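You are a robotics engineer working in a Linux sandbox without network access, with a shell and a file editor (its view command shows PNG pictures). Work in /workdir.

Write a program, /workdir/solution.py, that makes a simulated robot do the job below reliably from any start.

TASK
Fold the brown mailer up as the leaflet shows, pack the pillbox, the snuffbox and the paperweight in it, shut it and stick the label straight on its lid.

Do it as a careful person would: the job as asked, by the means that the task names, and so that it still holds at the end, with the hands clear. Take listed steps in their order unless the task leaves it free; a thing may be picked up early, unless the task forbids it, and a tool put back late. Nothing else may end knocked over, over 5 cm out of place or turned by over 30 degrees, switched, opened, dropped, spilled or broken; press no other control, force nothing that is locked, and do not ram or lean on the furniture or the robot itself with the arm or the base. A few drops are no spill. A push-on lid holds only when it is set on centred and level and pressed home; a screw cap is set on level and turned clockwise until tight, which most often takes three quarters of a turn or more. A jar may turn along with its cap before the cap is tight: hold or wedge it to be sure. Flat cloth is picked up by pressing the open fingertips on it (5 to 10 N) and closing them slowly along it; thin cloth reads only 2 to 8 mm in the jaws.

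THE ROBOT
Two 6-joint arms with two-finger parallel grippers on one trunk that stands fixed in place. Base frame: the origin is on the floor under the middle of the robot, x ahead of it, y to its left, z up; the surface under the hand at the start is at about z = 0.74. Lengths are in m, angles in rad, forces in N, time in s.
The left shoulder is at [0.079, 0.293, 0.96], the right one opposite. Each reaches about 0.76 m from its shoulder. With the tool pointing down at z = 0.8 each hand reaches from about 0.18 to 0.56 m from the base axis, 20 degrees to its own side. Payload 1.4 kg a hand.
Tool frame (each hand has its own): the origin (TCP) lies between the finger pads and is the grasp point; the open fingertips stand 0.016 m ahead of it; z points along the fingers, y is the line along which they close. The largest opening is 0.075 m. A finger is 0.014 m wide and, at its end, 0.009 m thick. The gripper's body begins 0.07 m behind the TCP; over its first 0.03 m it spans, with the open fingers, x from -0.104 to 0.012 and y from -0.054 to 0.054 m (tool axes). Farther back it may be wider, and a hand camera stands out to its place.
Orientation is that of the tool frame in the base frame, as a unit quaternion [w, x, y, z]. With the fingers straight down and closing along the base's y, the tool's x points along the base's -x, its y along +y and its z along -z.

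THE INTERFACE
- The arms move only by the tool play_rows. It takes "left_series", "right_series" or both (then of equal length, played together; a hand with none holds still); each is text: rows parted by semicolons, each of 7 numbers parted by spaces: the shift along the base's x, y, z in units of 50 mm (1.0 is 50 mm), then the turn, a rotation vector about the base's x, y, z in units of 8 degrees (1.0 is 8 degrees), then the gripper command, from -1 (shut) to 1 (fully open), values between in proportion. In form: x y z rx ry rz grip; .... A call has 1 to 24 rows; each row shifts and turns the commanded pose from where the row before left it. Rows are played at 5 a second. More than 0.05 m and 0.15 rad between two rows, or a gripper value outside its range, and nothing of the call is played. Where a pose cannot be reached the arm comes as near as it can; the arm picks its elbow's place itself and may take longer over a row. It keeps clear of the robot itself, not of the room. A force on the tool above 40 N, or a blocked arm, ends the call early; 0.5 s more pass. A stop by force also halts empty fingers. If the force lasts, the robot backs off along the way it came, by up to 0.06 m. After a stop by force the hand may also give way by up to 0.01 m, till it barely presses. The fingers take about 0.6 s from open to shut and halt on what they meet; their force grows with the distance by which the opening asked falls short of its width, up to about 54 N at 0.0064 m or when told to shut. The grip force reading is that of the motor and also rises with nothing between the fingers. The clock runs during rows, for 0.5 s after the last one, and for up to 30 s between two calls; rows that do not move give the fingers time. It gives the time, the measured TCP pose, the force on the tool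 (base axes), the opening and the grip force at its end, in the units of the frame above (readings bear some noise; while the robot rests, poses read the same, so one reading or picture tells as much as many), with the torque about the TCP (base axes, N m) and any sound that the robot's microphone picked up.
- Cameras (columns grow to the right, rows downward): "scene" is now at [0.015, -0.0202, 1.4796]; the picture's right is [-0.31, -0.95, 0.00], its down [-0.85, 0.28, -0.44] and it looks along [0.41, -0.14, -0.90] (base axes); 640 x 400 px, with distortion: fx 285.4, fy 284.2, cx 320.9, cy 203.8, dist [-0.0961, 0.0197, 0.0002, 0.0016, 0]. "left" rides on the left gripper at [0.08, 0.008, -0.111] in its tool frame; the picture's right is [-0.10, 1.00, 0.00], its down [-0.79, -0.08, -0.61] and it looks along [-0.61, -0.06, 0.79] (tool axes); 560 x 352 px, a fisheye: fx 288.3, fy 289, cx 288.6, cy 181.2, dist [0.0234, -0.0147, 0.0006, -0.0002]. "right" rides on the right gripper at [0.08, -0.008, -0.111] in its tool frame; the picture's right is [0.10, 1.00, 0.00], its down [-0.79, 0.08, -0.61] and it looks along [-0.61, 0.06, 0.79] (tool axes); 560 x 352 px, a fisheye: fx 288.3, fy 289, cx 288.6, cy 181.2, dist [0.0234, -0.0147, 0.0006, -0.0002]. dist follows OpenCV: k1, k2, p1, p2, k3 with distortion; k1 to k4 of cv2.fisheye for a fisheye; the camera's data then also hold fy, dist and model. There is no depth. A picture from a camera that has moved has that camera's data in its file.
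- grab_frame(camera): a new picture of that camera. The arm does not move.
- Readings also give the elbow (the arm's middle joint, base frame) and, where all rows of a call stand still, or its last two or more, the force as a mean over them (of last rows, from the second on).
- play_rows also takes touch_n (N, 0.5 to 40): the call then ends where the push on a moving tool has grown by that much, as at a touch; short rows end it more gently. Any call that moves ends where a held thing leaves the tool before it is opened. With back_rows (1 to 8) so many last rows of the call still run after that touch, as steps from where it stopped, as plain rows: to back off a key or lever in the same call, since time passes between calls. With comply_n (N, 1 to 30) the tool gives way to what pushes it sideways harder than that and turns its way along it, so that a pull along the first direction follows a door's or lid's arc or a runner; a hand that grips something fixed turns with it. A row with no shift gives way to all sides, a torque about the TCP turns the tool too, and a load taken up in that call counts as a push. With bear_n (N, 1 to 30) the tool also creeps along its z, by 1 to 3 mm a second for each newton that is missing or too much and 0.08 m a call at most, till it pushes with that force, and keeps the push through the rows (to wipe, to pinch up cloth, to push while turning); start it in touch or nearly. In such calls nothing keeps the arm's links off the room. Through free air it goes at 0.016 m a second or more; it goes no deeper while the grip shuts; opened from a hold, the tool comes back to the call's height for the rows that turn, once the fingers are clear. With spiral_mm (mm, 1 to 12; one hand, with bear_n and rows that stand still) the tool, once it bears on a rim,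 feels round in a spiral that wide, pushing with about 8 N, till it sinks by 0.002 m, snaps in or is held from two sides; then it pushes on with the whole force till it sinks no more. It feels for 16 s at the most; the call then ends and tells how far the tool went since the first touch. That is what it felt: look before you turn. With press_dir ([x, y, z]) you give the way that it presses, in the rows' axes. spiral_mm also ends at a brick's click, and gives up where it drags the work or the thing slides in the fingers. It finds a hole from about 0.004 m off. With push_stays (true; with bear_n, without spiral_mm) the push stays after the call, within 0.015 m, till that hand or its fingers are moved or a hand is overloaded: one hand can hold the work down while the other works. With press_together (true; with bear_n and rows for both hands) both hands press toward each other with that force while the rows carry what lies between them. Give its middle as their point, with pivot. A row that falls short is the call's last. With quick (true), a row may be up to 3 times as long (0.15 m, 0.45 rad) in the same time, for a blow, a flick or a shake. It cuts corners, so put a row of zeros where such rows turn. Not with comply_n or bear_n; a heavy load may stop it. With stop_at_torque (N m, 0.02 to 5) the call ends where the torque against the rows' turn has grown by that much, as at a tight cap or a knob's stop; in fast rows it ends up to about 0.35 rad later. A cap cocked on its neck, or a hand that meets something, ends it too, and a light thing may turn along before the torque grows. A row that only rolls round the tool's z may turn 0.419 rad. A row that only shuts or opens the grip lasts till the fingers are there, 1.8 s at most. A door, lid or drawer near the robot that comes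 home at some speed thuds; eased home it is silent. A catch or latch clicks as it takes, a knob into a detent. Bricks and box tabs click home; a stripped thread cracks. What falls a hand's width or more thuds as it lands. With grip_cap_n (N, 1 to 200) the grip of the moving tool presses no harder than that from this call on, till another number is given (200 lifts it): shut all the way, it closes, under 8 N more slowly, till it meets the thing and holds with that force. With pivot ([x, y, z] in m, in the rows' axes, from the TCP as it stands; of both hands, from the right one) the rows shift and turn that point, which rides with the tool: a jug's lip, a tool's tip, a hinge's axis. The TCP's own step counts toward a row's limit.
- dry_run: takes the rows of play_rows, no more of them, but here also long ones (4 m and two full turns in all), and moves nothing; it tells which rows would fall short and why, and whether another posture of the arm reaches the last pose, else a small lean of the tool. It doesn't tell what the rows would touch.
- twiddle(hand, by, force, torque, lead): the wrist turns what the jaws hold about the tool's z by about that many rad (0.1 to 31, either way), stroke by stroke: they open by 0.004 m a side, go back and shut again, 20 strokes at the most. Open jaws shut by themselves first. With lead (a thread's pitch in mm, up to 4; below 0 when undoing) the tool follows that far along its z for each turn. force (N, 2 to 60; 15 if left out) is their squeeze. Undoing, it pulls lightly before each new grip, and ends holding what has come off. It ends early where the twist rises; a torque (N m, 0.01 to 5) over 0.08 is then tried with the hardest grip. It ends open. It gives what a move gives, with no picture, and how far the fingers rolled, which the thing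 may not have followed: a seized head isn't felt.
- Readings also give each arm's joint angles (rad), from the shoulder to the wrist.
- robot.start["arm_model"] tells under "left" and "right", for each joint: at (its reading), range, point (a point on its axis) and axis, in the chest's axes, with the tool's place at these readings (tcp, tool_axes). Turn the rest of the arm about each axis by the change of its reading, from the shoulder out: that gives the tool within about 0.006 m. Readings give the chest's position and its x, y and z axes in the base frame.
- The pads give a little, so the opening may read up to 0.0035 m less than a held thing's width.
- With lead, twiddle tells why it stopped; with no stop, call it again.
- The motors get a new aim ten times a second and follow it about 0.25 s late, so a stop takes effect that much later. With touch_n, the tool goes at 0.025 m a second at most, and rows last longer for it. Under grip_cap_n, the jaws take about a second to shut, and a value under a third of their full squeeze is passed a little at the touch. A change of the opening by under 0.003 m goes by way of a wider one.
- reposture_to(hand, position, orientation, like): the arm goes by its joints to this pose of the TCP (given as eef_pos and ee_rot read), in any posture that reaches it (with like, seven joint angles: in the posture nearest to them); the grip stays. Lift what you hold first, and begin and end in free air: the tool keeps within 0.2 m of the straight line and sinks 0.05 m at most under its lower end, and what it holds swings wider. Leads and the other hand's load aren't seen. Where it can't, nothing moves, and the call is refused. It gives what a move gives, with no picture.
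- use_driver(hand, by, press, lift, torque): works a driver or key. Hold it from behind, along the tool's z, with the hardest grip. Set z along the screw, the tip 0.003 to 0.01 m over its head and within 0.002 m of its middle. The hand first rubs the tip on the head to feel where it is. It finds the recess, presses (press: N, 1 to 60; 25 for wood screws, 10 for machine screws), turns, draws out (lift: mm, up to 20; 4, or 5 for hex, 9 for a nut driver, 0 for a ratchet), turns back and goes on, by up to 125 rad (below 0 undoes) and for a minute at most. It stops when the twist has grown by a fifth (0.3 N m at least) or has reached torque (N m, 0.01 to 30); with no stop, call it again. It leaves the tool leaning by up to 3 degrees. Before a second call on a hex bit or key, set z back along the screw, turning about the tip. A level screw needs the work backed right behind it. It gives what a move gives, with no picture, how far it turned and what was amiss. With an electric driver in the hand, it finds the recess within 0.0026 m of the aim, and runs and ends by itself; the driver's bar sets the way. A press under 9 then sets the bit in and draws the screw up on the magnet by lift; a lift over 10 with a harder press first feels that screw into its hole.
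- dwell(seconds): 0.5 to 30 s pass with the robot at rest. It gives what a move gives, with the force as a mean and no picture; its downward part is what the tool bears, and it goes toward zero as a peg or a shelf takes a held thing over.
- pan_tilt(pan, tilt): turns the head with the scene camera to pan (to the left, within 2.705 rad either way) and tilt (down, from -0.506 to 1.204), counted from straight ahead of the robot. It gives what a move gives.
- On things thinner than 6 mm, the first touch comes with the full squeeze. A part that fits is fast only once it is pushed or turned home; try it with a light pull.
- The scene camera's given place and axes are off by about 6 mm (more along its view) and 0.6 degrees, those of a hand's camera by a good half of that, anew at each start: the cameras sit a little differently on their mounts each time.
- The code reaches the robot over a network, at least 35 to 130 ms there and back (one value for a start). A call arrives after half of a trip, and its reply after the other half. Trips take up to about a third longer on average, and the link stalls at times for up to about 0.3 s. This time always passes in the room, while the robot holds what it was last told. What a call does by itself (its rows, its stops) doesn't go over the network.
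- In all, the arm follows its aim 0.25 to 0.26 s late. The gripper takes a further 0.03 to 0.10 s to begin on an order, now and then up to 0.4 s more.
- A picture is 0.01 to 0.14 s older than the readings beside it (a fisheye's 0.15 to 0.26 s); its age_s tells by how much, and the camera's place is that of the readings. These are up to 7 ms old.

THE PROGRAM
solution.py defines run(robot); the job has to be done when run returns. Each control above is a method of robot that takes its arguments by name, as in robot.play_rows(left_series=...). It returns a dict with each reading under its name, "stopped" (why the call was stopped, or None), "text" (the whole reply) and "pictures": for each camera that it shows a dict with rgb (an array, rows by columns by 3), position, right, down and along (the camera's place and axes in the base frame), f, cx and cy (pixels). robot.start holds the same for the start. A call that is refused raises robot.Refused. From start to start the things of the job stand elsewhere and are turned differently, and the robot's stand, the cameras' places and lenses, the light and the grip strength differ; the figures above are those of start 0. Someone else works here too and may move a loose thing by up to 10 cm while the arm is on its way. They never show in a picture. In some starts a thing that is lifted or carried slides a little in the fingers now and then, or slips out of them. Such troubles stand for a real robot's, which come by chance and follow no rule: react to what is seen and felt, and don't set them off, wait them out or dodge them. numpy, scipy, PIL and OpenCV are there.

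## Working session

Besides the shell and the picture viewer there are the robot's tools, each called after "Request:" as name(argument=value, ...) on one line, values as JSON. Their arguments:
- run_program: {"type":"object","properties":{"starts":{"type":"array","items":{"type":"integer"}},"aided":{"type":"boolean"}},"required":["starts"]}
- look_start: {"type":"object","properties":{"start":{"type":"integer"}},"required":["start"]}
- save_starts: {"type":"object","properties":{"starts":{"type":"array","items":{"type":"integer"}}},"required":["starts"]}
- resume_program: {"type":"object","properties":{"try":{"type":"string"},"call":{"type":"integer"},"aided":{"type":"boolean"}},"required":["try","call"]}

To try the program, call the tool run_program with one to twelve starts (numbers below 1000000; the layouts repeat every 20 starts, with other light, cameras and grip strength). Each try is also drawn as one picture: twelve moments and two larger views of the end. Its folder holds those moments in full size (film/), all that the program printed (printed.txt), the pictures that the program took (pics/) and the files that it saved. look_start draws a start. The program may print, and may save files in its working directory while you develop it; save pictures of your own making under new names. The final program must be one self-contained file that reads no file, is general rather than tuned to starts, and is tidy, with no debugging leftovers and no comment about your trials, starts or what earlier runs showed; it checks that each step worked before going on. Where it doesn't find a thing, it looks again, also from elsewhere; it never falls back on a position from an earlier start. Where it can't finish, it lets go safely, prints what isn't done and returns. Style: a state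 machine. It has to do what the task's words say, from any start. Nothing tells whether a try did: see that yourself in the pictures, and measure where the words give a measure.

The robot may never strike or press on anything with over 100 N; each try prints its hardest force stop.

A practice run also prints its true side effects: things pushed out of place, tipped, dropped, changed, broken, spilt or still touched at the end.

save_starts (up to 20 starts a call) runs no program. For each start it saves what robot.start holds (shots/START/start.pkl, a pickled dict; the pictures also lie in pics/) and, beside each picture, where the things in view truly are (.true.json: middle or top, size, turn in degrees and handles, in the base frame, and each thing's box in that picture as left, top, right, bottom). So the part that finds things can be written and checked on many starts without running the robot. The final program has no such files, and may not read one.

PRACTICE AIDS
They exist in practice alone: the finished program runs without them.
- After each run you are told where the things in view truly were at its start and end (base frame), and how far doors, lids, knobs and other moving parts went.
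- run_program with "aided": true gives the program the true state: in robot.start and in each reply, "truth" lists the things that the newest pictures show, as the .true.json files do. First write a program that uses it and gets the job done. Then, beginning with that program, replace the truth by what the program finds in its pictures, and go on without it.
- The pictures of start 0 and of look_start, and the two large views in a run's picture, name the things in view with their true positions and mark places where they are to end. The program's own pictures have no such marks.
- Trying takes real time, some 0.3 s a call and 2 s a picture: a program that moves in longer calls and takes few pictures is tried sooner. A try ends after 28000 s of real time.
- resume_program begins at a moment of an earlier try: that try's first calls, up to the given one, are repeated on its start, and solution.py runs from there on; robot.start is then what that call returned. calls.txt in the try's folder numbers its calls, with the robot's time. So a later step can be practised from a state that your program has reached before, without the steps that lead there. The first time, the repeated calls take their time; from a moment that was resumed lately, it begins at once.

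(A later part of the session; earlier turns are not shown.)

```bash
cd /workdir; cat src/c_blank.py src/c_fit.py src/d_calib.py
```

```text
# ---------------------------------------------------------- the flat blank


BLANK_EDGES = [[(256.2, 0), (256.2, 61)], [(235, 82.9), (211, 82.9)],
               [(198.9, 91), (184.5, 133.6), (152.3, 133.6), (132.4, 121.2)],
               [(104.5, 99), (103.6, 118.7), (88.6, 142.9), (58, 142.9)],
               [(48.9, 158), (46.3, 213.9), (13, 213.9)], [(-13, 213.9), (-46.3, 213.9), (-48.9, 158)],
               [(-58, 142.9), (-88.6, 142.9), (-103.6, 118.7), (-104.5, 99)], [(-106.7, 93), (-106.7, 13)]]
BLANK_HALF = [(256, 68), (242, 83), (207, 85), (199, 88), (184, 134), (152, 134), (108, 96), (104, 119), (89, 143),
              (53, 143), (49, 154), (46, 214), (-46, 214), (-49, 154), (-53, 143), (-89, 143), (-104, 119), (-107, 95)]
BLANK_SHAPE = np.array(BLANK_HALF + [(u, -v) for u, v in BLANK_HALF[::-1]]) * MM


def blank_outline():
    """Points along the blank's cut edges, with their outward directions."""
    points, outward = [], []
    for chain in BLANK_EDGES:
        chain = np.array(chain, float)
        for a, b in zip(chain, chain[1:]):
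            count, along = int(np.linalg.norm(b - a) / 4), unit(b - a)
            for t in (np.arange(count) + 0.5) / count:
                u, v = a + t * (b - a)
                points += [(u, v, 0), (u, -v, 0)]
                outward += [(along[1], -along[0], 0), (along[1], along[0], 0)]
    return np.array(points) * MM, np.array(outward)


def search_blank(view, around, reach, yaws):
    """The level pose near `around` at which the blank's shape fits the picture best, and how well."""
    cell, half = 0.003, 0.29
    size = int(2 * half / cell)
    ticks = np.arange(-reach - half, reach + half, cell)
    grid = np.stack([*np.meshgrid(around.p[0] + ticks, around.p[1] + ticks), np.full((len(ticks),) * 2, TABLE_Z)], -1)
    evidence = view.sample(view.card * 1.0 - view.table, view.project(grid))
    best = (-np.inf, None)
    for yaw in yaws:
        shape = np.zeros((size, size), np.uint8)
        corners = (BLANK_SHAPE @ about(EZ, yaw)[:2, :2].T + half) / cell
        cv2.fillPoly(shape, [np.round(corners * 8).astype(np.int32)], 1, shift=3)
        rim = cv2.dilate(shape, np.ones((17, 17), np.uint8))
        scores = cv2.matchTemplate(evidence, 2.0 * shape.astype(np.float32) - rim, cv2.TM_CCORR) / rim.sum()
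        _, score, _, (column, row) = cv2.minMaxLoc(scores)
        if score > best[0]:
            best = score, Pose.level(around.p[0] - reach + column * cell, around.p[1] - reach + row * cell, yaw)
    return best[1], best[0]


def card_edges(view, pixels, normals, reach):
    """Along each normal, the offset at which card gives way to table, and whether it does."""
    offsets = np.arange(-reach - 4, reach + 4.1, 0.5)
    spots = pixels[:, None] + offsets[:, None] * normals[:, None]
    warmth, red = view.sample(view.warmth, spots, np.nan), view.sample(view.red, spots, np.nan)
    fits = (red[:, :-12] > 0.025) & (red[:, :-12] < 0.17) & (red[:, 12:] < -0.05)
    strength = np.where(fits, warmth[:, 4:-8] - warmth[:, 8:-4] - 0.3 * np.abs(offsets[6:-6]), -np.inf)
    first = np.nan_to_num(strength, nan=-np.inf).argmax(axis=1)
    window = np.take_along_axis(warmth, first[:, None] + np.arange(13), axis=1)
    share = (window - window[:, -1:]) / np.maximum(window[:, :1] - window[:, -1:], 1)
    found = offsets[first] + 0.5 * (share.sum(axis=1) - 0.5)
    return found, fits.any(axis=1) & np.isfinite(found)


def camera_from_blank(view, blank, camera, reaches=(12, 8, 5, 3, 3), spread=(0.02, 0.06)):
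    """The camera's pose by the flat blank's outline, with the weight matrix of that measure."""
    points, outward = blank_outline()
    points, outward = blank.apply(points), outward @ blank.R.T
    facing = ((camera.p - points) * outward).sum(axis=1) > 0
    points[:, 2] += np.where(facing, 0.5 * MM, 2.1 * MM)
    step, spread = np.zeros(6), np.repeat(spread, 3)
    for reach in reaches:
        pose = camera.nudged(step)
        pixels, normals = view.normals(points, np.cross(outward, EZ), pose)
        normals *= np.sign(((view.project(points + MM * outward, pose) - pixels) * normals).sum(axis=1))[:, None]
        offsets, seen = card_edges(view, pixels, normals, reach)
        if seen.sum() < 70:
            return None, None
        found = (pixels + offsets[:, None] * normals)[seen]

        def residuals(s):
            misses = ((view.project(points[seen], camera.nudged(s)) - found) * normals[seen]).sum(axis=1)
            return np.r_[misses, s / spread * 0.5]

        fit = least_squares(residuals, step, loss='cauchy', f_scale=reach / 6, x_scale=spread)
        step = fit.x
    if np.median(np.abs(fit.fun[:-6])) > 0.4:
        return None, None
    doubt = np.linalg.inv(fit.jac.T @ fit.jac / 0.25) + np.diag([0.0005] * 3 + [0.001] * 3) ** 2
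    return camera.nudged(step), np.linalg.cholesky(np.linalg.inv(doubt)).T


# ------------------------------------------------- the mailer in pictures

NAMES = list(PANELS)
CORNERS = np.array([panel.outline[np.minimum(np.arange(8), len(panel.outline) - 1)] for panel in PANELS.values()])
FOLD_RANGE = {'front': (-4, 130), 'back': (-4, 160), 'lid': (-25, 96), 'tuck': (-54, 130), 'ear': (-50, 110),
              'wing': (-50, 98), 'outer': (0, 96), 'inner': (-100, 130)}
WELL_SEEN = 120
CAMERA_DOUBT = np.repeat([0.001, 0.003], 3)


def carried_by(name):
    """This panel and all that hang on it."""
    return [name] + [other for child, panel in PANELS.items() if panel.parent == name for other in carried_by(child)]


def edge_samples():
    """Points along all panels' edges in the flat blank: each one's panel, and its place, tangent and outward direction."""
    owners, samples = [], []
    for k, panel in enumerate(PANELS.values()):
        for a, b in zip(panel.outline, np.roll(panel.outline, -1, axis=0)):
            count, outward = round(np.linalg.norm(b - a) / 0.007), unit(np.cross(b - a, EZ))
            outward *= np.sign(outward @ (a - panel.outline.mean(axis=0)))
            owners += [k] * count
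            samples += [(a + (b - a) * (n + 0.5) / count, unit(b - a), outward, EZ) for n in range(count)]
    return np.array(owners), np.array(samples)


CARRIES = np.array([[other in carried_by(name) for other in NAMES] for name in NAMES])
EDGE_OWNERS, EDGE_SAMPLES = edge_samples()
ALL_EDGES = CARRIES[0, EDGE_OWNERS]
MOVED_EDGES = {name: CARRIES[k, EDGE_OWNERS] & (np.linalg.norm(np.cross(EDGE_SAMPLES[:, 0] - panel.hinge, panel.axis), axis=1) > MM)
               for k, (name, panel) in enumerate(PANELS.items())}

Edges = namedtuple('Edges', 'owners points across scale miss fit support')


def dot(a, b):
    return (a * b).sum(axis=-1)


class Shape:
    """A mailer's panels where they stand."""

    def __init__(self, mailer):
        poses = mailer.panel_poses().values()
        self.axes, self.origins = np.array([pose.R.T for pose in poses]), np.array([pose.p for pose in poses])
        self.corners = CORNERS @ self.axes + self.origins[:, None]

    def points(self):
        """Points along all panels' edges, and some between these."""
        edges = (EDGE_SAMPLES[:, :1] @ self.axes[EDGE_OWNERS])[:, 0] + self.origins[EDGE_OWNERS]
        return np.vstack([edges, (edges + self.corners[EDGE_OWNERS, :4].mean(axis=1))[::3] / 2])

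    def depths(self, eye, rays):
        """How far each ray from the eye goes before it meets a panel."""
        spokes, normals = self.corners - eye, self.axes[:, 2]
        sides = (rays @ np.cross(spokes, np.roll(spokes, -1, axis=1)).reshape(-1, 3).T).reshape(len(rays), -1, 8)
        depths = dot(spokes[:, 0], normals) / (rays @ normals.T + 1e-12)
        return np.where((sides.min(axis=2) * sides.max(axis=2) >= -1e-14) & (depths > 0), depths, np.inf).min(axis=1)

    def edges(self, view, camera, chosen, reach):
        """Those of the chosen edge points that a view should show, and how they match what lies within `reach` pixels of them."""
        owners = EDGE_OWNERS[chosen]
        points, tangents, outward, normals = (EDGE_SAMPLES[chosen] @ self.axes[owners]).transpose(1, 0, 2)
        points = points + self.origins[owners]
        distance = np.linalg.norm(points - camera.p, axis=1)
        across = np.cross(tangents, points - camera.p)
        length, across = np.linalg.norm(across, axis=1) / distance, unit(across * np.sign(dot(across, outward) + 1e-12)[:, None])
        points += CARD / 2 * MM * normals * np.sign(dot(normals, across))[:, None]
        beyond = self.depths(camera.p, unit(points + 1.5 * MM * across - camera.p)) - distance
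        seen = (beyond > 5 * MM) & (dot(across, outward) > 0.1)
        pixels, shifted = view.project(np.stack([points[seen], points[seen] + MM * across[seen]]), camera)
        scale = np.linalg.norm(shifted - pixels, axis=1)
        miss, fit, support = match_edges(view, pixels, (shifted - pixels) / scale[:, None], np.isinf(beyond[seen]), reach)
        return Edges(owners[seen], points[seen], across[seen], scale / MM, miss, fit * length[seen], support * length[seen])


def match_edges(view, pixels, normals, outline, reach):
    """For each edge point: the offset of the best match, how clear that is, and how far the picture speaks for an edge here."""
    if not len(pixels):
        return np.zeros((3, 0))
    offsets = np.arange(-reach - 2, reach + 2.1, 0.5)
    spots = (pixels[:, None] + offsets[:, None] * normals[:, None]).astype(np.float32)
    tint, shade, kind, hidden = cv2.remap(view.layers, spots, None, cv2.INTER_LINEAR, borderValue=(0, 0, 0, 1)).transpose(2, 0, 1)
    step = np.hypot((tint[:, 2:-6] - tint[:, 6:-2]) / 0.06, (shade[:, 2:-6] - shade[:, 6:-2]) / 0.2)
    inside, outside, clear = kind[:, :-8], kind[:, 8:], 1 - np.maximum(hidden[:, :-8], hidden[:, 8:])
    likely = np.where(outline[:, None], 1 - 0.6 * outside.clip(0), 1 + outside.clip(None, 0))
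    fit = step / (step + 0.6) * inside.clip(0) * likely * clear * (1 - 0.4 * (offsets[4:-4] / reach) ** 2)
    best, middle = fit.argmax(axis=1), len(offsets) // 2
    against = 0.3 - 0.5 * kind[:, 0].clip(None, 0) + 0.2 * outline * kind[:, -1].clip(0)
    return offsets[4:-4][best], fit.max(axis=1), fit.max(axis=1) - against * (1 - hidden[:, middle - 4:middle + 5].max(axis=1))


class Fit:
    """Fits the mailer's place and angles to its edges in several views."""

    def __init__(self, views, mailer, expected=None):
        self.views, self.mailer, self.guess, self.expected = views, mailer, dict(mailer.angles), expected
        self.slips = np.zeros((len(views), 6))

    def edges(self, mailer, chosen=ALL_EDGES, reach=2):
        shape = Shape(mailer)
        return [shape.edges(view, view.pose.nudged(slip), chosen, reach) for view, slip in zip(self.views, self.slips)]

    def support(self, mailer=None, chosen=ALL_EDGES):
        """For each panel, how far the pictures speak for its edges."""
        return sum(np.bincount(edges.owners, edges.support, len(NAMES)) for edges in self.edges(mailer or self.mailer, chosen))

    def refine(self, reaches, give):
        """Least squares steps; each hinge may leave its guessed angle by about `give` degrees."""
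        count = len(NAMES) - 1
        doubt = np.r_[0.05, 0.05, 0.3, np.radians(np.broadcast_to(give, len(NAMES))[1:]), np.tile(CAMERA_DOUBT, len(self.views))]
        for reach in reaches:
            mailer, shape, rows, misses = self.mailer, Shape(self.mailer), [], []
            hinges, axes = (np.array([[getattr(panel, part)] for panel in PANELS.values()]) @ shape.axes for part in ('hinge', 'axis'))
            hinges = hinges + shape.origins[:, None]
            for k, (view, edges) in enumerate(zip(self.views, self.edges(mailer, reach=reach))):
                moments = np.cross(edges.points, edges.across)
                folds = (moments @ axes[:, 0].T + edges.across @ np.cross(hinges, axes)[:, 0].T) * CARRIES.T[edges.owners]
                slips = np.zeros((len(moments), len(self.views), 6))
                slips[:, k] = -np.c_[edges.across, moments - np.cross(view.pose.p, edges.across)]
                turns = moments[:, 2] - np.cross(mailer.pose.p, edges.across)[:, 2]
                rows.append(np.c_[edges.across[:, :2], turns, folds[:, 1:], slips.reshape(len(slips), -1)] * edges.scale[:, None])
                misses.append((edges.miss, (edges.fit - 0.15).clip(0)))
            J, (miss, weight) = np.vstack(rows), np.hstack(misses)
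            offset = np.r_[0, 0, 0, np.radians([mailer[name] - self.guess[name] for name in NAMES[1:]]), self.slips.ravel()]
            step = np.zeros(len(doubt))
            for width in (reach, reach / 2, reach / 4):
                robust = J.T * (weight / (1 + ((miss - J @ step) / width) ** 2) / (1 + reach / 2))
                step = np.linalg.solve(robust @ J + np.diag(doubt ** -2), robust @ miss - offset / doubt ** 2)
            angles = {name: mailer[name] + turned for name, turned in zip(NAMES[1:], np.degrees(step[3:]))}
            self.mailer = Mailer(mailer.pose.nudged(np.r_[step[:2], 0, 0, 0, step[2]]), angles)
            self.slips += step[3 + count:].reshape(-1, 6)

    def scan(self, name, loose):
        """Try all angles of one hinge. Of the panels that it carries, those on loose hinges can only speak for an angle."""
        unsure = np.isin(NAMES, [other for child in carried_by(name)[1:] if child in loose for other in carried_by(child)])

        def score(angle):
            support = self.support(self.mailer.folded({name: angle}), MOVED_EDGES[name])
            return support[~unsure | (support > 0)].sum() - min(0.08 * abs(angle - self.expected[name]), 4)

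        stride = 3.0 if 'lid' in carried_by(name) else 6.0
        best = max([self.mailer[name], *np.arange(*FOLD_RANGE[name.split()[-1]], stride)], key=score)
        best = max(best + stride * np.array([0, -0.33, 0.33]), key=score)
        self.mailer, self.guess[name] = self.mailer.folded({name: best}), best

    def settle(self, loose, fixed, give):
        """Scan the loose hinges and those that the pictures speak against, till none of them moves."""
        for _ in range(3):
            old = self.mailer
            loose = (loose | {name for name, support in zip(NAMES, self.support()) if support < -4}) - set(fixed)
            for name in NAMES:
                if name in loose and FOLD_RANGE.get(name.split()[-1]):
                    self.scan(name, loose)
            self.refine((4, 3, 2), give)
            moved = [name for name in NAMES if abs(self.mailer[name] - old[name]) > 8]
            if not moved:
                break
            loose = {other for name in moved for other in carried_by(name) + [PANELS[name].parent]}


def search_mailer(view, mailer, reach, yaws):
    """The level pose near the mailer's at which its outline fits the picture best, and how well."""
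    cell, half, around = 0.003, 0.36, mailer.pose.p
    size = int(2 * half / cell)
    ticks = np.arange(-reach - half, reach + half, cell)
    grid = np.stack([*np.meshgrid(around[0] + ticks, around[1] + ticks), np.full((len(ticks),) * 2, TABLE_Z)], -1)
    evidence = view.sample(view.layers[..., 2], view.project(grid))
    best = (-np.inf, None)
    for yaw in yaws:
        rays = Shape(Mailer(Pose.level(*around[:2], yaw), mailer.angles)).corners - view.pose.p
        shadows = (view.pose.p - around + rays * (TABLE_Z - view.pose.p[2]) / rays[..., 2:])[..., :2]
        shape = np.zeros((size, size), np.uint8)
        for corners in np.round((shadows + half) / cell * 8).astype(np.int32):
            cv2.fillConvexPoly(shape, corners, 1, shift=3)
        rim = cv2.dilate(shape, np.ones((17, 17), np.uint8))
        scores = cv2.matchTemplate(evidence, 2.0 * shape.astype(np.float32) - rim, cv2.TM_CCORR) / rim.sum()
        _, score, _, (column, row) = cv2.minMaxLoc(scores)
        if score > best[0]:
            best = score, Pose.level(around[0] - reach + column * cell, around[1] - reach + row * cell, yaw)
    return best[1], best[0]


def lid_gape(views, box):
    """By how many degrees a lid that is nearly shut stands open: the hands' views show a dark gap along its near edges."""
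    gapes, shifts, along, across = np.meshgrid(np.arange(-3, 24), np.arange(-3, 3.1, 0.5), np.arange(15, 96, 4), (-1.3, 1.3), indexing='ij')
    points = np.stack([WALL_U - along * cosd(gapes), WING_V + shifts + across, LID_HEIGHT + CARD / 2 + along * sind(gapes)], axis=-1) * MM
    contrast = 0
    for view in views:
        shade = view.sample(view.layers[..., 1], view.project(box.apply(points * (1, SIDE[view.name], 1))))
        contrast += np.tanh(2 * (shade[..., 0] - shade[..., 1])).mean(axis=2).max(axis=1)
    return gapes[contrast.argmax(), 0, 0, 0]


def fit_mailer(views, before, expected, fixed):
    """The mailer as the views show it, and how well they do; the first view is from above.

    `expected` gives likely angles of the hinges that were worked on since it was seen before, `fixed` those that can't have moved.
    """
    give = np.array([0.3 if name in fixed else 12 if name in expected else 3 for name in NAMES])
    guess = before.folded(expected | fixed)
    starts = [guess]
    for mailer in (guess, before.folded(fixed))[:1 + bool(expected)]:
        for reach, yaws in ((0.13, np.arange(-40, 41, 5)), (0.02, np.arange(-4, 5, 2))):
            mailer = Mailer(search_mailer(views[0], mailer, reach, mailer.pose.yaw + yaws)[0], mailer.angles)
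        starts.append(mailer)
    fits, best = [Fit(views, start, guess.angles) for start in starts], (None, -np.inf)
    for fit in fits:
        fit.refine((12, 8, 5, 3), give)
    for fit in sorted(fits, key=lambda fit: -fit.support().sum()) + [Fit(views, guess, guess.angles)]:
        fit.settle(set(expected), fixed, give)
        best = max(best, (fit.mailer, fit.support().sum()), key=lambda found: found[1])
        if best[1] > WELL_SEEN:
            break
    return best


# ------------------------------------------------------------- calibration

PARK = {'left': Pose((0.24, 0.40, 0.97), DOWN), 'right': Pose((0.24, -0.40, 0.97), DOWN)}
CALIBRATION_VIEWS = [(0, 0, 0, 0.30), (45, 25, -90, 0.27), (90, 0, 0, 0.29), (70, 30, 180, 0.25),
                     (0, 30, -90, 0.25), (-60, 30, -120, 0.26), (-70, 10, -90, 0.28), (20, 15, 150, 0.27)]


def park(rig):
    rig.fly(PARK)


def let_go(rig):
    """Take the pushes off, set down what is held, and draw both hands back and away."""
    for hand in HANDS:
        try:
            rig.move(hand, [Leg(None, push=NO_PUSH)])
            tip = rig.aimed(hand)
            if rig.row[hand].gap == 0 and rig.opening(hand) > 0.025:
                rig.move(hand, [tip.shifted((TABLE_Z + 0.006 - tip.p[2]) * EZ)], touch_n=8)
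            rig.grip(hand, min(rig.opening(hand) + 0.012, OPENING), grip_cap_n=200)
            rig.move(hand, [rig.aimed(hand) * Pose((0, 0, -0.04))])
        except (OutOfReach, rig.robot.Refused):
            rig.settle(hand)
    park(rig)


def looking_at(hand, target, yaw, lean, towards, distance):
    """The tip pose that has the target in its camera's view; angles are given for the right hand."""
    R = attitude(-SIDE[hand] * yaw, lean, -SIDE[hand] * towards)
    return Pose(target - R @ (np.array([-0.42, 0, 0.907]) * distance + (0.08, 0, -0.127)), R)


def calibrate_hand(rig, hand, blank):
    """Find an arm's errors and its camera's mount by looking at the flat blank from several sides."""
    arm, views = rig.arms[hand], []
    target = blank.apply((0.05, 0.04 * SIDE[hand], 0))
    target[0] = np.clip(target[0], 0.35, 0.42)
    for spec in CALIBRATION_VIEWS:
        pose = looking_at(hand, target, *spec)
        pose.p[0] = max(pose.p[0], 0.28)
        nearby = (pose.shifted(SIDE[hand] * aside * EY) for aside in (0, 0.04, 0.08, 0.12))
        pose = next((pose for pose in nearby if arm.room(pose) > 0), None)
        if pose is None:
            continue
        rig.play({hand: rig.swing(hand, pose, OPENING)})
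        view = rig.look(hand, steady=True)
        views.append(view)
        seen, _ = search_blank(view, blank, 0.045, blank.yaw + np.arange(-8, 9, 2))
        camera, weight = camera_from_blank(view, blank, blank * seen.inverse() * view.pose)
        if camera is not None:
            arm.sightings.append((view.joints, camera, weight))
            arm.calibrate()
    arm.mount = fit_mount(views, arm.given_mount)
    if len(arm.sightings) < 5 or arm.calibrate().max() > 3:
        arm.forget()
```

```bash
cd /workdir; cat src/e_moves.py src/f_walls.py src/g_sides.py
```

```text
# ------------------------------------------------------------ basic moves

class Side:
    """The mailer's frame as one hand sees it, in mm: u towards the lid, w out to that hand's side, z up.

    An attitude is (yaw, lean along u, lean along w), in degrees; yaw 90 has the hand's camera outwards.
    A fourth angle, if given, pitches the hand so placed towards the lid.
    """

    def __init__(self, box, hand):
        self.box, self.hand, self.sign = box, hand, SIDE[hand]

    def pose(self, point, att):
        yaw, ahead, out, pitch = (*att, 0)[:4]
        axes = attitude(-self.sign * yaw, np.hypot(ahead, out), np.degrees(np.arctan2(self.sign * out, ahead)))
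        return self.box * Pose(np.multiply(point, (MM, self.sign * MM, MM)), about(EY, pitch) @ axes)

    def vector(self, parts):
        return self.box.R @ np.multiply(parts, (1, self.sign, 1))

    def wrench(self, push, lever=(0, 0, 0)):
        """Force and torque at the tip point for a push that acts `lever` away from it."""
        return np.r_[self.vector(push), np.cross(self.vector(lever) * MM, self.vector(push))]

    def leg(self, point, att, push=(0, 0, 0), gap=None):
        return Leg(self.pose(point, att), None if gap is None else gap * MM, self.wrench(push))

    def reach(self, att, direction):
        """How far the shut, rounded fingertips stand out from the tip point in this direction."""
        x, y, z = self.pose((0, 0, 0), att).R.T @ self.vector(direction)
        return 2 * abs(x) + 4.5 * abs(y) + 3 * (1 - z)

    def local(self, point):
        return self.box.local(point) * (1, self.sign, 1) / MM


def tilted(yaw, lean):
    """The attitude of a hand that leans towards its camera, so that its two fingertips stay level."""
    return yaw, -lean * cosd(yaw), lean * sind(yaw)


def hold_down(rig, side, point, att, force, gap=0, above=(0, 0, 70), near=(0, 0, 12)):
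    """Press on the card with the fingertips, less hard if the arm cannot. `above` and `near` are stops on the way in."""
    point, push = np.array(point, float), -force * EZ if np.isscalar(force) else force
    rows = rig.swing(side.hand, side.pose(point + above, att), gap * MM)
    rows += rig.line(side.hand, [side.leg(point + near, att)], after=rows[-1])
    for share in (1, 0.8, 0.65):
        legs = [side.leg(point, att), side.leg(point, att, share * push)]
        if rig.play({side.hand: rows + rig.line(side.hand, legs, 0.04, after=rows[-1] if rows else None)}):
            return
        if np.linalg.norm(side.local(rig.tip(side.hand).p) - point) > 20:
            break
        rows = []
    raise OutOfReach(f'the {side.hand} hand cannot hold the mailer down')


def let_up(rig, hand, shift):
    """Rows that take the push off and draw the hand back."""
    return rig.line(hand, [Leg(None, push=NO_PUSH), rig.aimed(hand).shifted(shift)], 0.12)


def stroke(rig, hand, legs, speed=0.06, spin=35.0):
    """Move one hand through legs while the other, if it holds the card down, takes up its sideways push."""
    rows = {hand: rig.line(hand, legs, speed, spin)}
    holder, before = rig.row[OTHER[hand]], rig.row[hand].push[:3]
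    if holder.push[2] < -5:
        lever = rig.aimed(hand).p - rig.aimed(OTHER[hand]).p
        change = [row.push[:3] - before for row in rows[hand]]
        rows[OTHER[hand]] = [holder._replace(push=holder.push - np.r_[0.35 * c[:2], 0, 0, 0, 0.45 * np.cross(lever, c)[2]]) for c in change]
    return rig.play(rows)


DRAG_FOLLOWS = 0.82
FLAT_HOLDS = [((u, 80, CARD), (8, ahead, 10)) for ahead in (0, -10, 10) for u in (80, 115, 45, 15)]
STRIP_HOLDS = [((-22, 188, CARD), (yaw, ahead, 14)) for ahead in (0, 8, -8) for yaw in (8, 20)]


def drag_blank(rig, box, goal, holds):
    """Press on the card with both hands and draw it to the goal. It slips, so the hands go a little farther.

    Each hand takes the first of the holds, each a point and an attitude, that leaves it room.
    """
    step, above, legs = box.step_to(goal) / DRAG_FOLLOWS, {}, {}
    count = 1 + int(abs(step[5]) / 0.15)
    for hand in HANDS:
        way = [Side(box.nudged(step * k / count), hand) for k in range(count + 1)]
        point, att = max(holds, key=lambda hold: min(0.04, rig.room(hand, [way[0].pose(*hold), way[-1].pose(*hold)])))
        above[hand] = rig.swing(hand, way[0].pose(point + 70 * EZ, att), 0)
        stops = [side.leg(point, att, -7 * EZ) for side in way]
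        rubs = [np.r_[3.5 * unit(b.pose.p - a.pose.p + 1e-9), 0, 0, 0] for a, b in zip(stops, stops[1:])]
        legs[hand] = [way[0].leg(point + 10 * EZ, att), way[0].leg(point, att), stops[0]]
        legs[hand] += [stop._replace(push=stop.push + rub) for stop, rub in zip(stops, rubs[:1] + rubs)]
        legs[hand] += [stops[-1], Leg(None, push=NO_PUSH), way[-1].pose(point + 15 * EZ, att), way[-1].pose(np.add(point, (-15, 25, 60)), att)]
    rig.play(above)
    return rig.play(rig.together(legs, 0.06))


def slide_box(rig, box, goal, lean=16):
    """Clamp the box between the hands by its side walls and slide it to the goal. The hands lean outwards."""
    step, legs, above = box.step_to(goal), {}, {}
    count, wall = 1 + int(abs(step[5]) / 0.15), np.array([0, 100, 32])
    for hand in HANDS:
        way = [Side(box.nudged(step * k / count), hand) for k in range(count + 1)]
        first, last = way[0], way[-1]
        att = max(((yaw, ahead, lean) for ahead in (0, -8, 8, -15, 15, -24, 24) for yaw in (8, 0, 16, -10)),
                  key=lambda att: min(0.03, rig.room(hand, [side.pose(wall + off, att) for side in (first, last) for off in ((0, 5, 0), (0, 20, 65))])))
        above[hand] = rig.swing(hand, first.pose(wall + (0, 15, 71), att), 0)
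        clamps = [side.leg(wall + 5 * EY, att, -5 * EY) for side in way]
        rubs = [np.r_[1.5 * unit(b.pose.p - a.pose.p + 1e-9), 0, 0, 0] for a, b in zip(clamps, clamps[1:])]
        legs[hand] = [first.leg(wall + (0, 15, 11), att), first.leg(wall + 13 * EY, att), clamps[0]]
        legs[hand] += [clamp._replace(push=clamp.push + rub) for clamp, rub in zip(clamps, rubs[:1] + rubs)]
        legs[hand] += [clamps[-1], *(last.leg(wall + way_out, att) for way_out in ((0, 8, 1), (0, 18, 5), (0, 20, 61)))]
    rig.play(above)
    return rig.play(rig.together(legs, 0.05))


# ------------------------------------------------- front and back walls

class Flap:
    """A flap in a Side's terms. Unfolded, it runs from the point `hinge` in the direction `out`; it folds towards `up`."""

    def __init__(self, hinge, out, radius, up=EZ, along=EY):
        self.hinge, self.out, self.radius = np.array(hinge, float), np.array(out, float), radius
        self.up, self.along = up, along

    def radial(self, angle):
        return self.out * cosd(angle) + self.up * sind(angle)

    def point(self, angle, radius=None, behind=0.0):
        """A point on the flap, by default on its edge, or a little behind its outer face."""
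        return self.hinge + (radius or self.radius) * self.radial(angle) - behind * self.radial(angle + 90)

    def push(self, angle, bend, bite=0.0):
        """A force from its parts round the hinge and towards it."""
        return bend * self.radial(angle + 90) - bite * self.radial(angle)


def ear_flap(wall, angle):
    """The ear of the front or back wall, with that wall at this angle."""
    way = 1 if wall == 'back' else -1
    wall = Flap((way * WALL_U, EAR_V, CARD / 2), way * EX, 55)
    return Flap(wall.hinge, EY, 48, wall.radial(angle + 90), wall.radial(angle))


def lift_edge(rig, side, flap, att, bite, bend, top, rest=0.0, roll=15, slant=0.0):
    """Push on a flap's cut edge with the side of a fingertip, carry the edge up by friction, and let it back.

    Tells whether the edge stayed on the fingertip.
    """
    att = np.array(att, float)
    foot = flap.point(rest) * (1, 1, 0) + side.reach(att, -flap.out) * flap.out + (side.reach(att, -EZ) - 1) * EZ
    stroke(rig, side.hand, [side.leg(foot + 8 * flap.out + 10 * EZ, att), side.leg(foot + 5 * flap.out, att, -1.5 * EZ),
                            side.leg(foot - 2 * flap.out, att, -3 * flap.out - 1.5 * EZ),
                            side.leg(foot, att, slant * EY - 0.85 * bite * flap.out - 1.5 * EZ)], 0.04)
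    offset = side.local(rig.tip(side.hand).p) - flap.point(rest)
    angles = np.r_[rest + np.array([0, 4, 8, 13]), np.linspace(rest + 20, top, int((top - rest) / 10))]
    legs = []
    for angle in angles:
        share = min((angle - rest) / 16, 1)
        push = flap.push(angle, bend * share, bite) + slant * cosd(angle) * EY
        legs.append(side.leg(flap.point(angle) + offset, att + np.r_[0, flap.out[:2]] * roll * share, push))
    stroke(rig, side.hand, legs)
    held = rig.is_near(side.hand, [rig.row[side.hand]], 0.022)
    back = np.linspace(top, 0.45 * top, 4)
    legs = [side.leg(flap.point(angle) + offset + k * 4 * flap.out, att) for k, angle in enumerate(back)]
    stroke(rig, side.hand, legs + [side.leg(flap.point(back[-1]) + offset + 28 * flap.out, att)], 0.1)
    return held


def lift_back(rig, mailer):
    """Hold the floor down and lift lid and back wall by the edge of a wing, till the wall keeps a bend."""
    left, right = mailer.side('left'), mailer.side('right')
    att = (-45, -12, np.interp(mailer.pose.p[1], (0.02, 0.14), (15, 27)))
    wing, rest = Flap((WALL_U, 104, CARD / 2), EX, 143), mailer['back']
    rows = rig.swing('right', right.pose((150, 200, 120), att), 0)
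    rig.play({'right': rows + rig.swing('right', right.pose((212, 104, 60), att), after=rows[-1])})
    hold_down(rig, left, (8, 0, 3), (90, -8, 35), 22)
    if rest > 5 or any(lift_edge(rig, right, wing, att, bite, 2.5, 36, slant=-1.5) for bite in (6, 7, 8)):
        lift_edge(rig, right, wing, att, 4, 2.5, 74, max(rest, 8), slant=-1.2)
    rig.move('right', [right.pose((190, 170, 130), att)], 0.12)
    rig.play({'left': let_up(rig, 'left', (0, 0.03, 0.06))})


def press_over(rig, side, flap, way, rest, top, hold):
    """Hook a fingertip behind a raised flap, press the flap over to `top`, hold it there and let it back.

    The way gives, at some angles of the flap, the tip's (radius, distance behind the flap) and the hand's attitude.
    """
    def leg(angle, push=True, clear=0.0, wide=0.0):
        radius, behind, w, moment, bite, *att = (np.interp(angle, list(way), part) for part in zip(*way.values()))
        force = moment / (radius * MM) * np.clip((angle - rest) / 35, 0, 1)
        return side.leg(flap.point(angle, radius + wide, behind) + w * flap.along - clear * unit(flap.radial(angle + 90) * (1, 1, 0)), att, flap.push(angle, force, bite * force + 0.7) * push)

    def drawn(pose):
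        return pose * Pose((0, 0, -0.06))

    first = leg(rest, False, 14, 6).pose
    rows = rig.swing(side.hand, drawn(first), 0)
    rig.play({side.hand: rows + rig.line(side.hand, [first], after=rows[-1])})
    stroke(rig, side.hand, [leg(angle) for angle in np.linspace(rest, top, 2 + int((top - rest) / 10))])
    rig.robot.dwell(seconds=hold)
    legs = [leg(angle, False) for angle in np.linspace(top - 10, 100, 4)] + [leg(88, False, 3), leg(78, False, 8)]
    stroke(rig, side.hand, legs + [drawn(legs[-1].pose)], 0.1)


BACK_WAY = {10: (150, 17, 86, 0.33, 0.3, -70, 0, 30, 0),
            36: (137, 37, 84, 0.33, 0.3, -70, 0, 30, 0),
            60: (122, 30, 82, 0.33, 0.3, -70, 0, 30, 0),
            90: (105, 15, 76, 0.33, 0.6, -70, 6, 30, 0),
            108: (78, 9, 70, 0.33, 0.9, -70, 16, 32, 0),
            122: (55, 7, 66, 0.34, 0.9, -70, 16, 28, 0),
            135: (51, 6, 66, 0.38, 0.5, -70, 10, 20, 0),
            155: (49, 5, 66, 0.64, 0.3, -70, 0, 12, 0)}
FRONT_WAY = {44: (47, 15, -78, 0.33, 0.1, 70, 0, 41, -9),
             70: (43, 10, -78, 0.33, 0.1, 70, 0, 41, -12),
             90: (42, 7, -78, 0.33, 0.15, 70, 0, 41, -15),
             132: (44, 6, -78, 0.38, 0.2, 70, 0, 41, -9),
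             155: (45, 5, -78, 0.6, 0.2, 70, 0, 41, -6)}


def press_back(rig, mailer):
    """Fold the back wall far over the floor, so that it springs back to upright."""
    hold_down(rig, mailer.side('left'), (-10, 172, 3), tilted(97, 42), 22, 60)
    press_over(rig, mailer.side('right'), Flap((WALL_U, 0, CARD / 2), EX, 143), BACK_WAY, mailer['back'], 160, 8)
    rig.play({'left': let_up(rig, 'left', (0, 0.03, 0.08))})


def press_front(rig, mailer, more):
    """Fold the front wall far over the floor, so that it springs back to upright."""
    right, att = mailer.side('right'), (70, 0, 41)
    hold_down(rig, mailer.side('left'), (-8, 182, 3), tilted(92, 32), 22, 60)
    rig.play({'right': rig.swing('right', right.pose((-110, 40, 130), att), 0)})
    press_over(rig, right, Flap((-WALL_U, 0, CARD / 2), -EX, 55.2), FRONT_WAY, mailer['front'] - 3, 161 + more, 10)
    rig.play({'left': let_up(rig, 'left', (0, 0.03, 0.08))})
    rig.move('right', [right.pose((-110, 60, 140), att)], 0.12)


def lift_front(rig, mailer):
    """Tip the blank back by its lid, pinch the raised front wall and bend it up against the table."""
    tipper, pincher, back = mailer.side('left'), mailer.side('right'), min(mailer['back'], 82)
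    lid, att = Flap((WALL_U, 35, 1.4), EX, 118), (80, -38, 20)
    tips = [tipper.leg(lid.point(back - a, behind=-1.4 - tipper.reach(att, EX)), att) for a in (-10, 0, 8, 16, 23.5)]
    lean, gap, wall = 42, 50, Flap((-WALL_U, 65, 1.4), -EX, 16)
    jaws, across = (90, 0, 15, -lean), np.array([cosd(lean), 0, sind(lean)]) * gap / 2
    under = wall.point(90 - lean)
    before = under + (-52, 0, 8)
    rows = rig.swing('right', pincher.pose(before + across + (10, 20, 70), jaws), gap * MM)
    rig.play({'right': rows + rig.line('right', [pincher.leg(before + across, jaws)], after=rows[-1])})
    aside = tips[0].pose.shifted(tipper.vector((-15, 130, 20)) * MM)
    rows = rig.swing('left', aside, 0)
    rig.play({'left': rows + rig.line('left', tips[:1], 0.12, after=rows[-1])})
    rig.move('left', tips[1:], 0.04)
    rig.move('right', [pincher.leg(under + across, jaws)], 0.04)

    def leg(angle, bend=1.0):
        return Leg(pincher.pose(wall.point(angle), jaws[:3] + (angle - 90,)), None,
                   pincher.wrench(-3.5 * bend * EZ, wall.hinge + 103 * EX - wall.point(angle)))

    rig.move('left', tips[-2:-1], 0.04)
    rig.move('right', [pincher.leg(under + across / 2, jaws, gap=gap / 2), leg(90 - lean)._replace(gap=0)], 0.02)
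    rig.move('left', tips[-3::-1] + [aside], 0.12)
    rig.play({'left': rig.swing('left', PARK['left'])})
    rig.move('right', [leg(a) for a in (52, 60, 70, 80, 92)], 0.04, 25)
    rig.robot.dwell(seconds=3)
    rig.move('right', [leg(80, 0.5), leg(65, 0), leg(55, 0)], 0.04, 25)
    rig.grip('right', 0.02)
    rig.move('right', [pincher.pose(wall.point(55, 75) + 10 * EZ, jaws[:3] + (-35,))], 0.08)


# ------------------------------------------------------ ears and side walls

EAR_WAY = {'front': {-20: (42, 9, 8, 0.07, 0.5, -75, -20, 15, 0),
                     20: (41, 9, 9, 0.07, 0.7, -75, -20, 17, 0),
                     45: (39, 9, 10, 0.07, 0.6, -75, -18, 20, 0),
                     90: (37, 6, 12, 0.08, 0.3, -75, -5, 22, 0),
                     125: (35, 8, 14, 0.08, 0.2, -80, 4, 26, 0),
                     160: (35, 9, 14, 0.09, 0.2, -80, 6, 27, 0)},
           'back': {-20: (42, 22, 13, 0.06, 0.5, -40, -28, 37, 0),
                    0: (40, 18, 13, 0.06, 0.5, -40, -28, 35, 0),
                    45: (37, 8, 13, 0.06, 0.4, -42, -35, 34, 0),
                    90: (35, 7, 14, 0.07, 0.2, -55, -38, 25, 0),
                    125: (35, 8, 15, 0.08, 0.2, -68, -36, 10, 0),
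                    150: (35, 8, 15, 0.08, 0.2, -70, -36, 5, 0)}}
EAR_TOP, EAR_WALL = {'front': 134, 'back': 142}, {'front': 90, 'back': 80}


def fold_ears(rig, mailer, hand, walls, more):
    """Sweep one side's ears of these walls far into the box, so that they spring back to square."""
    side = mailer.side(hand)
    hold_down(rig, mailer.side(OTHER[hand]), (-3, 180, 3), tilted(108, 16), 18, 50)
    for wall in walls:
        flap, rest = ear_flap(wall, min(mailer[wall], EAR_WALL[wall])), min(mailer[f'{hand} {wall} ear'], 60)
        press_over(rig, side, flap, EAR_WAY[wall], rest, EAR_TOP[wall] + more, 5)
        rig.move(hand, [side.pose((-40, 190, 130), (-30, -10, 25))], 0.15)
    rig.play({OTHER[hand]: let_up(rig, OTHER[hand], 0.09 * EZ)})


SIDE_U, ROLL_REACH = 3, 28
SIDE_FLAP = Flap((SIDE_U, OUTER_V, CARD / 2), EY, TIP_V + 2 - OUTER_V)
CREASE = [(3, 0, 5.3, -3), (8, 0.3, 5.3, -8), (14, 1, 5.3, -14), (21, 2.5, 5.3, -20), (29, 3.3, 5.3, -22), (34, 3.5, 5.3, -20)]
RAISE = [(7, 0.5, 3.5, 8), (12, 1, 4, 9), (18, 2, 4, 11), (25, 3, 3.5, 13), (33, 4, 2.8, 16), (42, 5, 2, 19), (52, 6, 1.2, 22),
         (64, 7, 0.6, 24), (76, 8, 0.4, 26), (88, 9, 0.4, 26), (100, 10, 0.4, 26)]
ROLL = [(22, 32, 29, 30, None, 0, 0), (45, 34, 31, 32, None, 0.5, 0), (65, 38, 33, 34, None, 1.5, 0), (82, 42, 34, 36, 12, 1.8, 0.6),
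        (92, 52, 35, 36, 24, 2.5, 2), (92, 76, 35, 30, 8, 2.5, 5), (92, 95, 36, 22, 0, 2.5, 6), (92, 120, 37, 12, -1, 2.5, 5.5),
        (92, 145, 37, 4, -1, 2, 3), (92, 160, 37, 1, -1, 2, 2)]


def hold_floor(rig, side):
    hold_down(rig, side, (-1, 39, 3), (96, -15, 29), 16, above=(0, 0, 90))


def leave_floor(rig, side):
    legs = [Leg(None, push=NO_PUSH), side.pose((-1, 55, 35), (96, -15, 32)), side.pose((-10, 95, 100), (96, -15, 36)), side.pose((-20, 190, 150), (70, -10, 25))]
    rig.move(side.hand, legs, 0.15)


def crease_side(rig, side):
    """Lift a flat side strip by its cut edge, so that it keeps a kink and its edge stays off the table."""
    att, down = (0, -23, 0), -1.2 * EZ
    foot = SIDE_FLAP.point(0) * (1, 1, 0) + side.reach(att, -EY) * EY + (side.reach(att, -EZ) - 0.3) * EZ
    rig.play({side.hand: rig.swing(side.hand, side.pose(foot + (0, 15, 60), att), 0)})
    legs = [side.leg(foot + (0, 7, 10), att), side.leg(foot + 3 * EY, att, down), side.leg(foot - 2 * EY, att, down - 3 * EY)]
    stroke(rig, side.hand, legs + [side.leg(foot - EY, att, down + (rub, -4.5, 0)) for rub in (3, -3, 0)], 0.04)
    offset = side.local(rig.tip(side.hand).p) - SIDE_FLAP.point(0)
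    legs = [side.leg(SIDE_FLAP.point(angle, SIDE_FLAP.radius - short) + offset, (0, -23, lean),
                     SIDE_FLAP.push(angle, 1.6 * min(1, angle / 20), bite)) for angle, short, bite, lean in CREASE]
    stroke(rig, side.hand, legs)
    rig.robot.dwell(seconds=1.5)
    stroke(rig, side.hand, [legs[3]._replace(push=NO_PUSH), side.pose(SIDE_FLAP.point(12) + 16 * EY, att)], 0.08)


def strip_point(outer, bend, reach=TIP_V - INNER_V, behind=0.0):
    """A point by a side wall's inner panel, `reach` from its hinge, with the wall folded by these angles."""
    strip = Flap((SIDE_U, OUTER_V, CARD / 2), EY, TOP_V - OUTER_V)
    hinge = strip.point(outer) + (INNER_V - TOP_V) * strip.radial(outer + min(0.8 * bend, 92))
    return hinge + reach * strip.radial(outer + bend) - behind * strip.radial(outer + bend + 90)


def raise_side(rig, side, edge, lower):
    """Carry a side strip's kinked edge up on a fingertip till the wall nearly stands, and let it spring back.

    The fingertip meets the edge `lower` mm farther down than usual.
    """
    _, out, up = edge - SIDE_FLAP.hinge
    start = np.clip(np.degrees(np.arctan2(up, out)) - 5, RAISE[0][0], 40)
    keys = [[np.interp(start, next(zip(*RAISE)), part) for part in zip(*RAISE)]] + [key for key in RAISE if key[0] > start + 3]
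    att, first = (0, -20, keys[0][3]), SIDE_FLAP.point(start, SIDE_FLAP.radius - keys[0][1])
    foot = first + (side.reach(att, -EY) - 1.5) * EY - 9 * EZ
    foot[2] = max(foot[2] - lower, 3)
    rows = rig.swing(side.hand, side.pose(foot + (0, 22, 35), att), 0)
    rig.play({side.hand: rows + rig.line(side.hand, [side.pose(foot + (0, 12, 2), att)], 0.06, after=rows[-1])})
    foot += (rig.aimed(side.hand).p - rig.tip(side.hand).p)[2] / MM * EZ
    stroke(rig, side.hand, [side.leg(foot + 8 * EY, att), side.leg(foot, att, -3.5 * EY)], 0.06)
    offset = side.local(rig.tip(side.hand).p) - first
    legs = [side.leg(SIDE_FLAP.point(angle, SIDE_FLAP.radius - short) + offset * (1, 1, 1 - angle / 130), (0, -20 - max(0, angle - 46) / 5, lean),
                     SIDE_FLAP.push(angle, 1.6 * min(1, (angle - start + 2) / 14), bite)) for angle, short, bite, lean in keys]
    stroke(rig, side.hand, legs)
    rig.robot.dwell(seconds=2)
    stroke(rig, side.hand, [leg._replace(push=NO_PUSH) for leg in legs[-2:-7:-1]] + [legs[-6].pose.shifted(side.vector((0, 8, -5)) * MM)], 0.1)


def roll_leg(side, outer, bend, back, lean, clear, inward, down):
    """The inner fingertip on the inner panel's back, the other one `clear` of the upright wall, or shut."""
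    axes = side.box.R @ about(EX, -side.sign * lean) @ attitude(0, back, 180)
    point = strip_point(outer, bend, ROLL_REACH, 4.8)
    gap = 0 if clear is None else max(0, (OUTER_V + CARD / 2 + clear - point[1]) / cosd(lean) - 3.3)
    shift = axes[:, 1] * side.sign * (gap / 2 + 3.3) + 3 * axes[:, 2]
    return Leg(Pose(side.pose(point, (0, 0, 0)).p + shift * MM, axes), gap * MM, side.wrench((0.4 * down, -inward, -down)))


def roll_side(rig, side, edge, again):
    """Roll a raised side strip over the ears and squeeze its tab along the floor into the slot."""
    legs = [roll_leg(side, *key) for key in ROLL[4 * again:]]
    first = legs[0].pose.shifted(side.vector((0, 25, -6) if again else (0, max(12, edge[1] - 160), 0)) * MM)
    rows = rig.swing(side.hand, first * Pose((0, 0, -0.07)), 0.07 * again)
    rig.play({side.hand: rows + rig.line(side.hand, [first], after=rows[-1])})
    stroke(rig, side.hand, legs[:-2])
    rig.robot.dwell(seconds=4)
    stroke(rig, side.hand, legs[-2:])


def lock_side(rig, side):
    """Squeeze a rolled wall, and rock the hand so that the inner finger drives the tab down, till it clicks."""
    def leg(lean, down=0.0, twist=0.0, gap=0, z=26):
        leg = side.leg((SIDE_U, EAR_V + 0.5, z), (0, -35, lean), (0.2 * down, 0, -down), gap)
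        return leg._replace(push=leg.push + np.r_[0, 0, 0, side.box.R @ EX * side.sign * twist])

    rig.move(side.hand, [leg(0)])
    rig.grip(side.hand, 0)
    leave_floor(rig, Side(side.box, OTHER[side.hand]))
    for lean, twist in ((-3, 1.0), (-7, 1.6), (-12, 1.6), (-17, 1.6), (-21, 1.8)):
        if not rig.clicked:
            rig.move(side.hand, [leg(lean, 10, twist)])
    gap = 22 if rig.clicked else 70
    rig.grip(side.hand, 0, grip_cap_n=22)
    rig.move(side.hand, [leg(-3, 4)])
    rig.grip(side.hand, 0.016)
    rig.move(side.hand, [leg(0, gap=gap, z=30)], grip_cap_n=200)
    rig.move(side.hand, [side.leg((SIDE_U - 25, EAR_V, 100), (0, -33, 0))], 0.1)


def nudge_walls(rig, side, back):
    """Push the front wall and pull the back wall upright, where the friction in their creases keeps them."""
    att = (0, -20, 15)
    front = np.array([-WALL_U - CARD / 2 - side.reach(att, EX), 60, 46])
    rows = rig.swing(side.hand, side.pose(front + (-25, 10, 45), att), 0)
    rows += rig.line(side.hand, [side.leg(front - 20 * EX, att)], after=rows[-1])
    rig.play({side.hand: rows})
    stroke(rig, side.hand, [side.leg(front + 2 * EX, att, 3 * EX)], 0.03)
    stroke(rig, side.hand, [side.leg(front - 12 * EX, att)], 0.02)
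    hook, wing = (-10, -15, 42), Flap((WALL_U, 116, CARD / 2), EX, 108)
    behind, out = wing.point(back, behind=22), 42 * EY
    legs = [side.pose(front + (-25, 30, 45), att), side.pose((0, 165, 125), hook), side.pose(behind + out, hook), side.pose(behind, hook)]
    rig.move(side.hand, legs, 0.15)
    stroke(rig, side.hand, [side.leg(wing.point(98, behind=7), hook, -0.7 * EX)], 0.05)
    stroke(rig, side.hand, [side.leg(wing.point(84, behind=12), hook)], 0.025)
    rig.move(side.hand, [side.pose(wing.point(84, behind=12) + out, hook), side.pose((3, 220, 90), (0, -20, 20))], 0.15)
```

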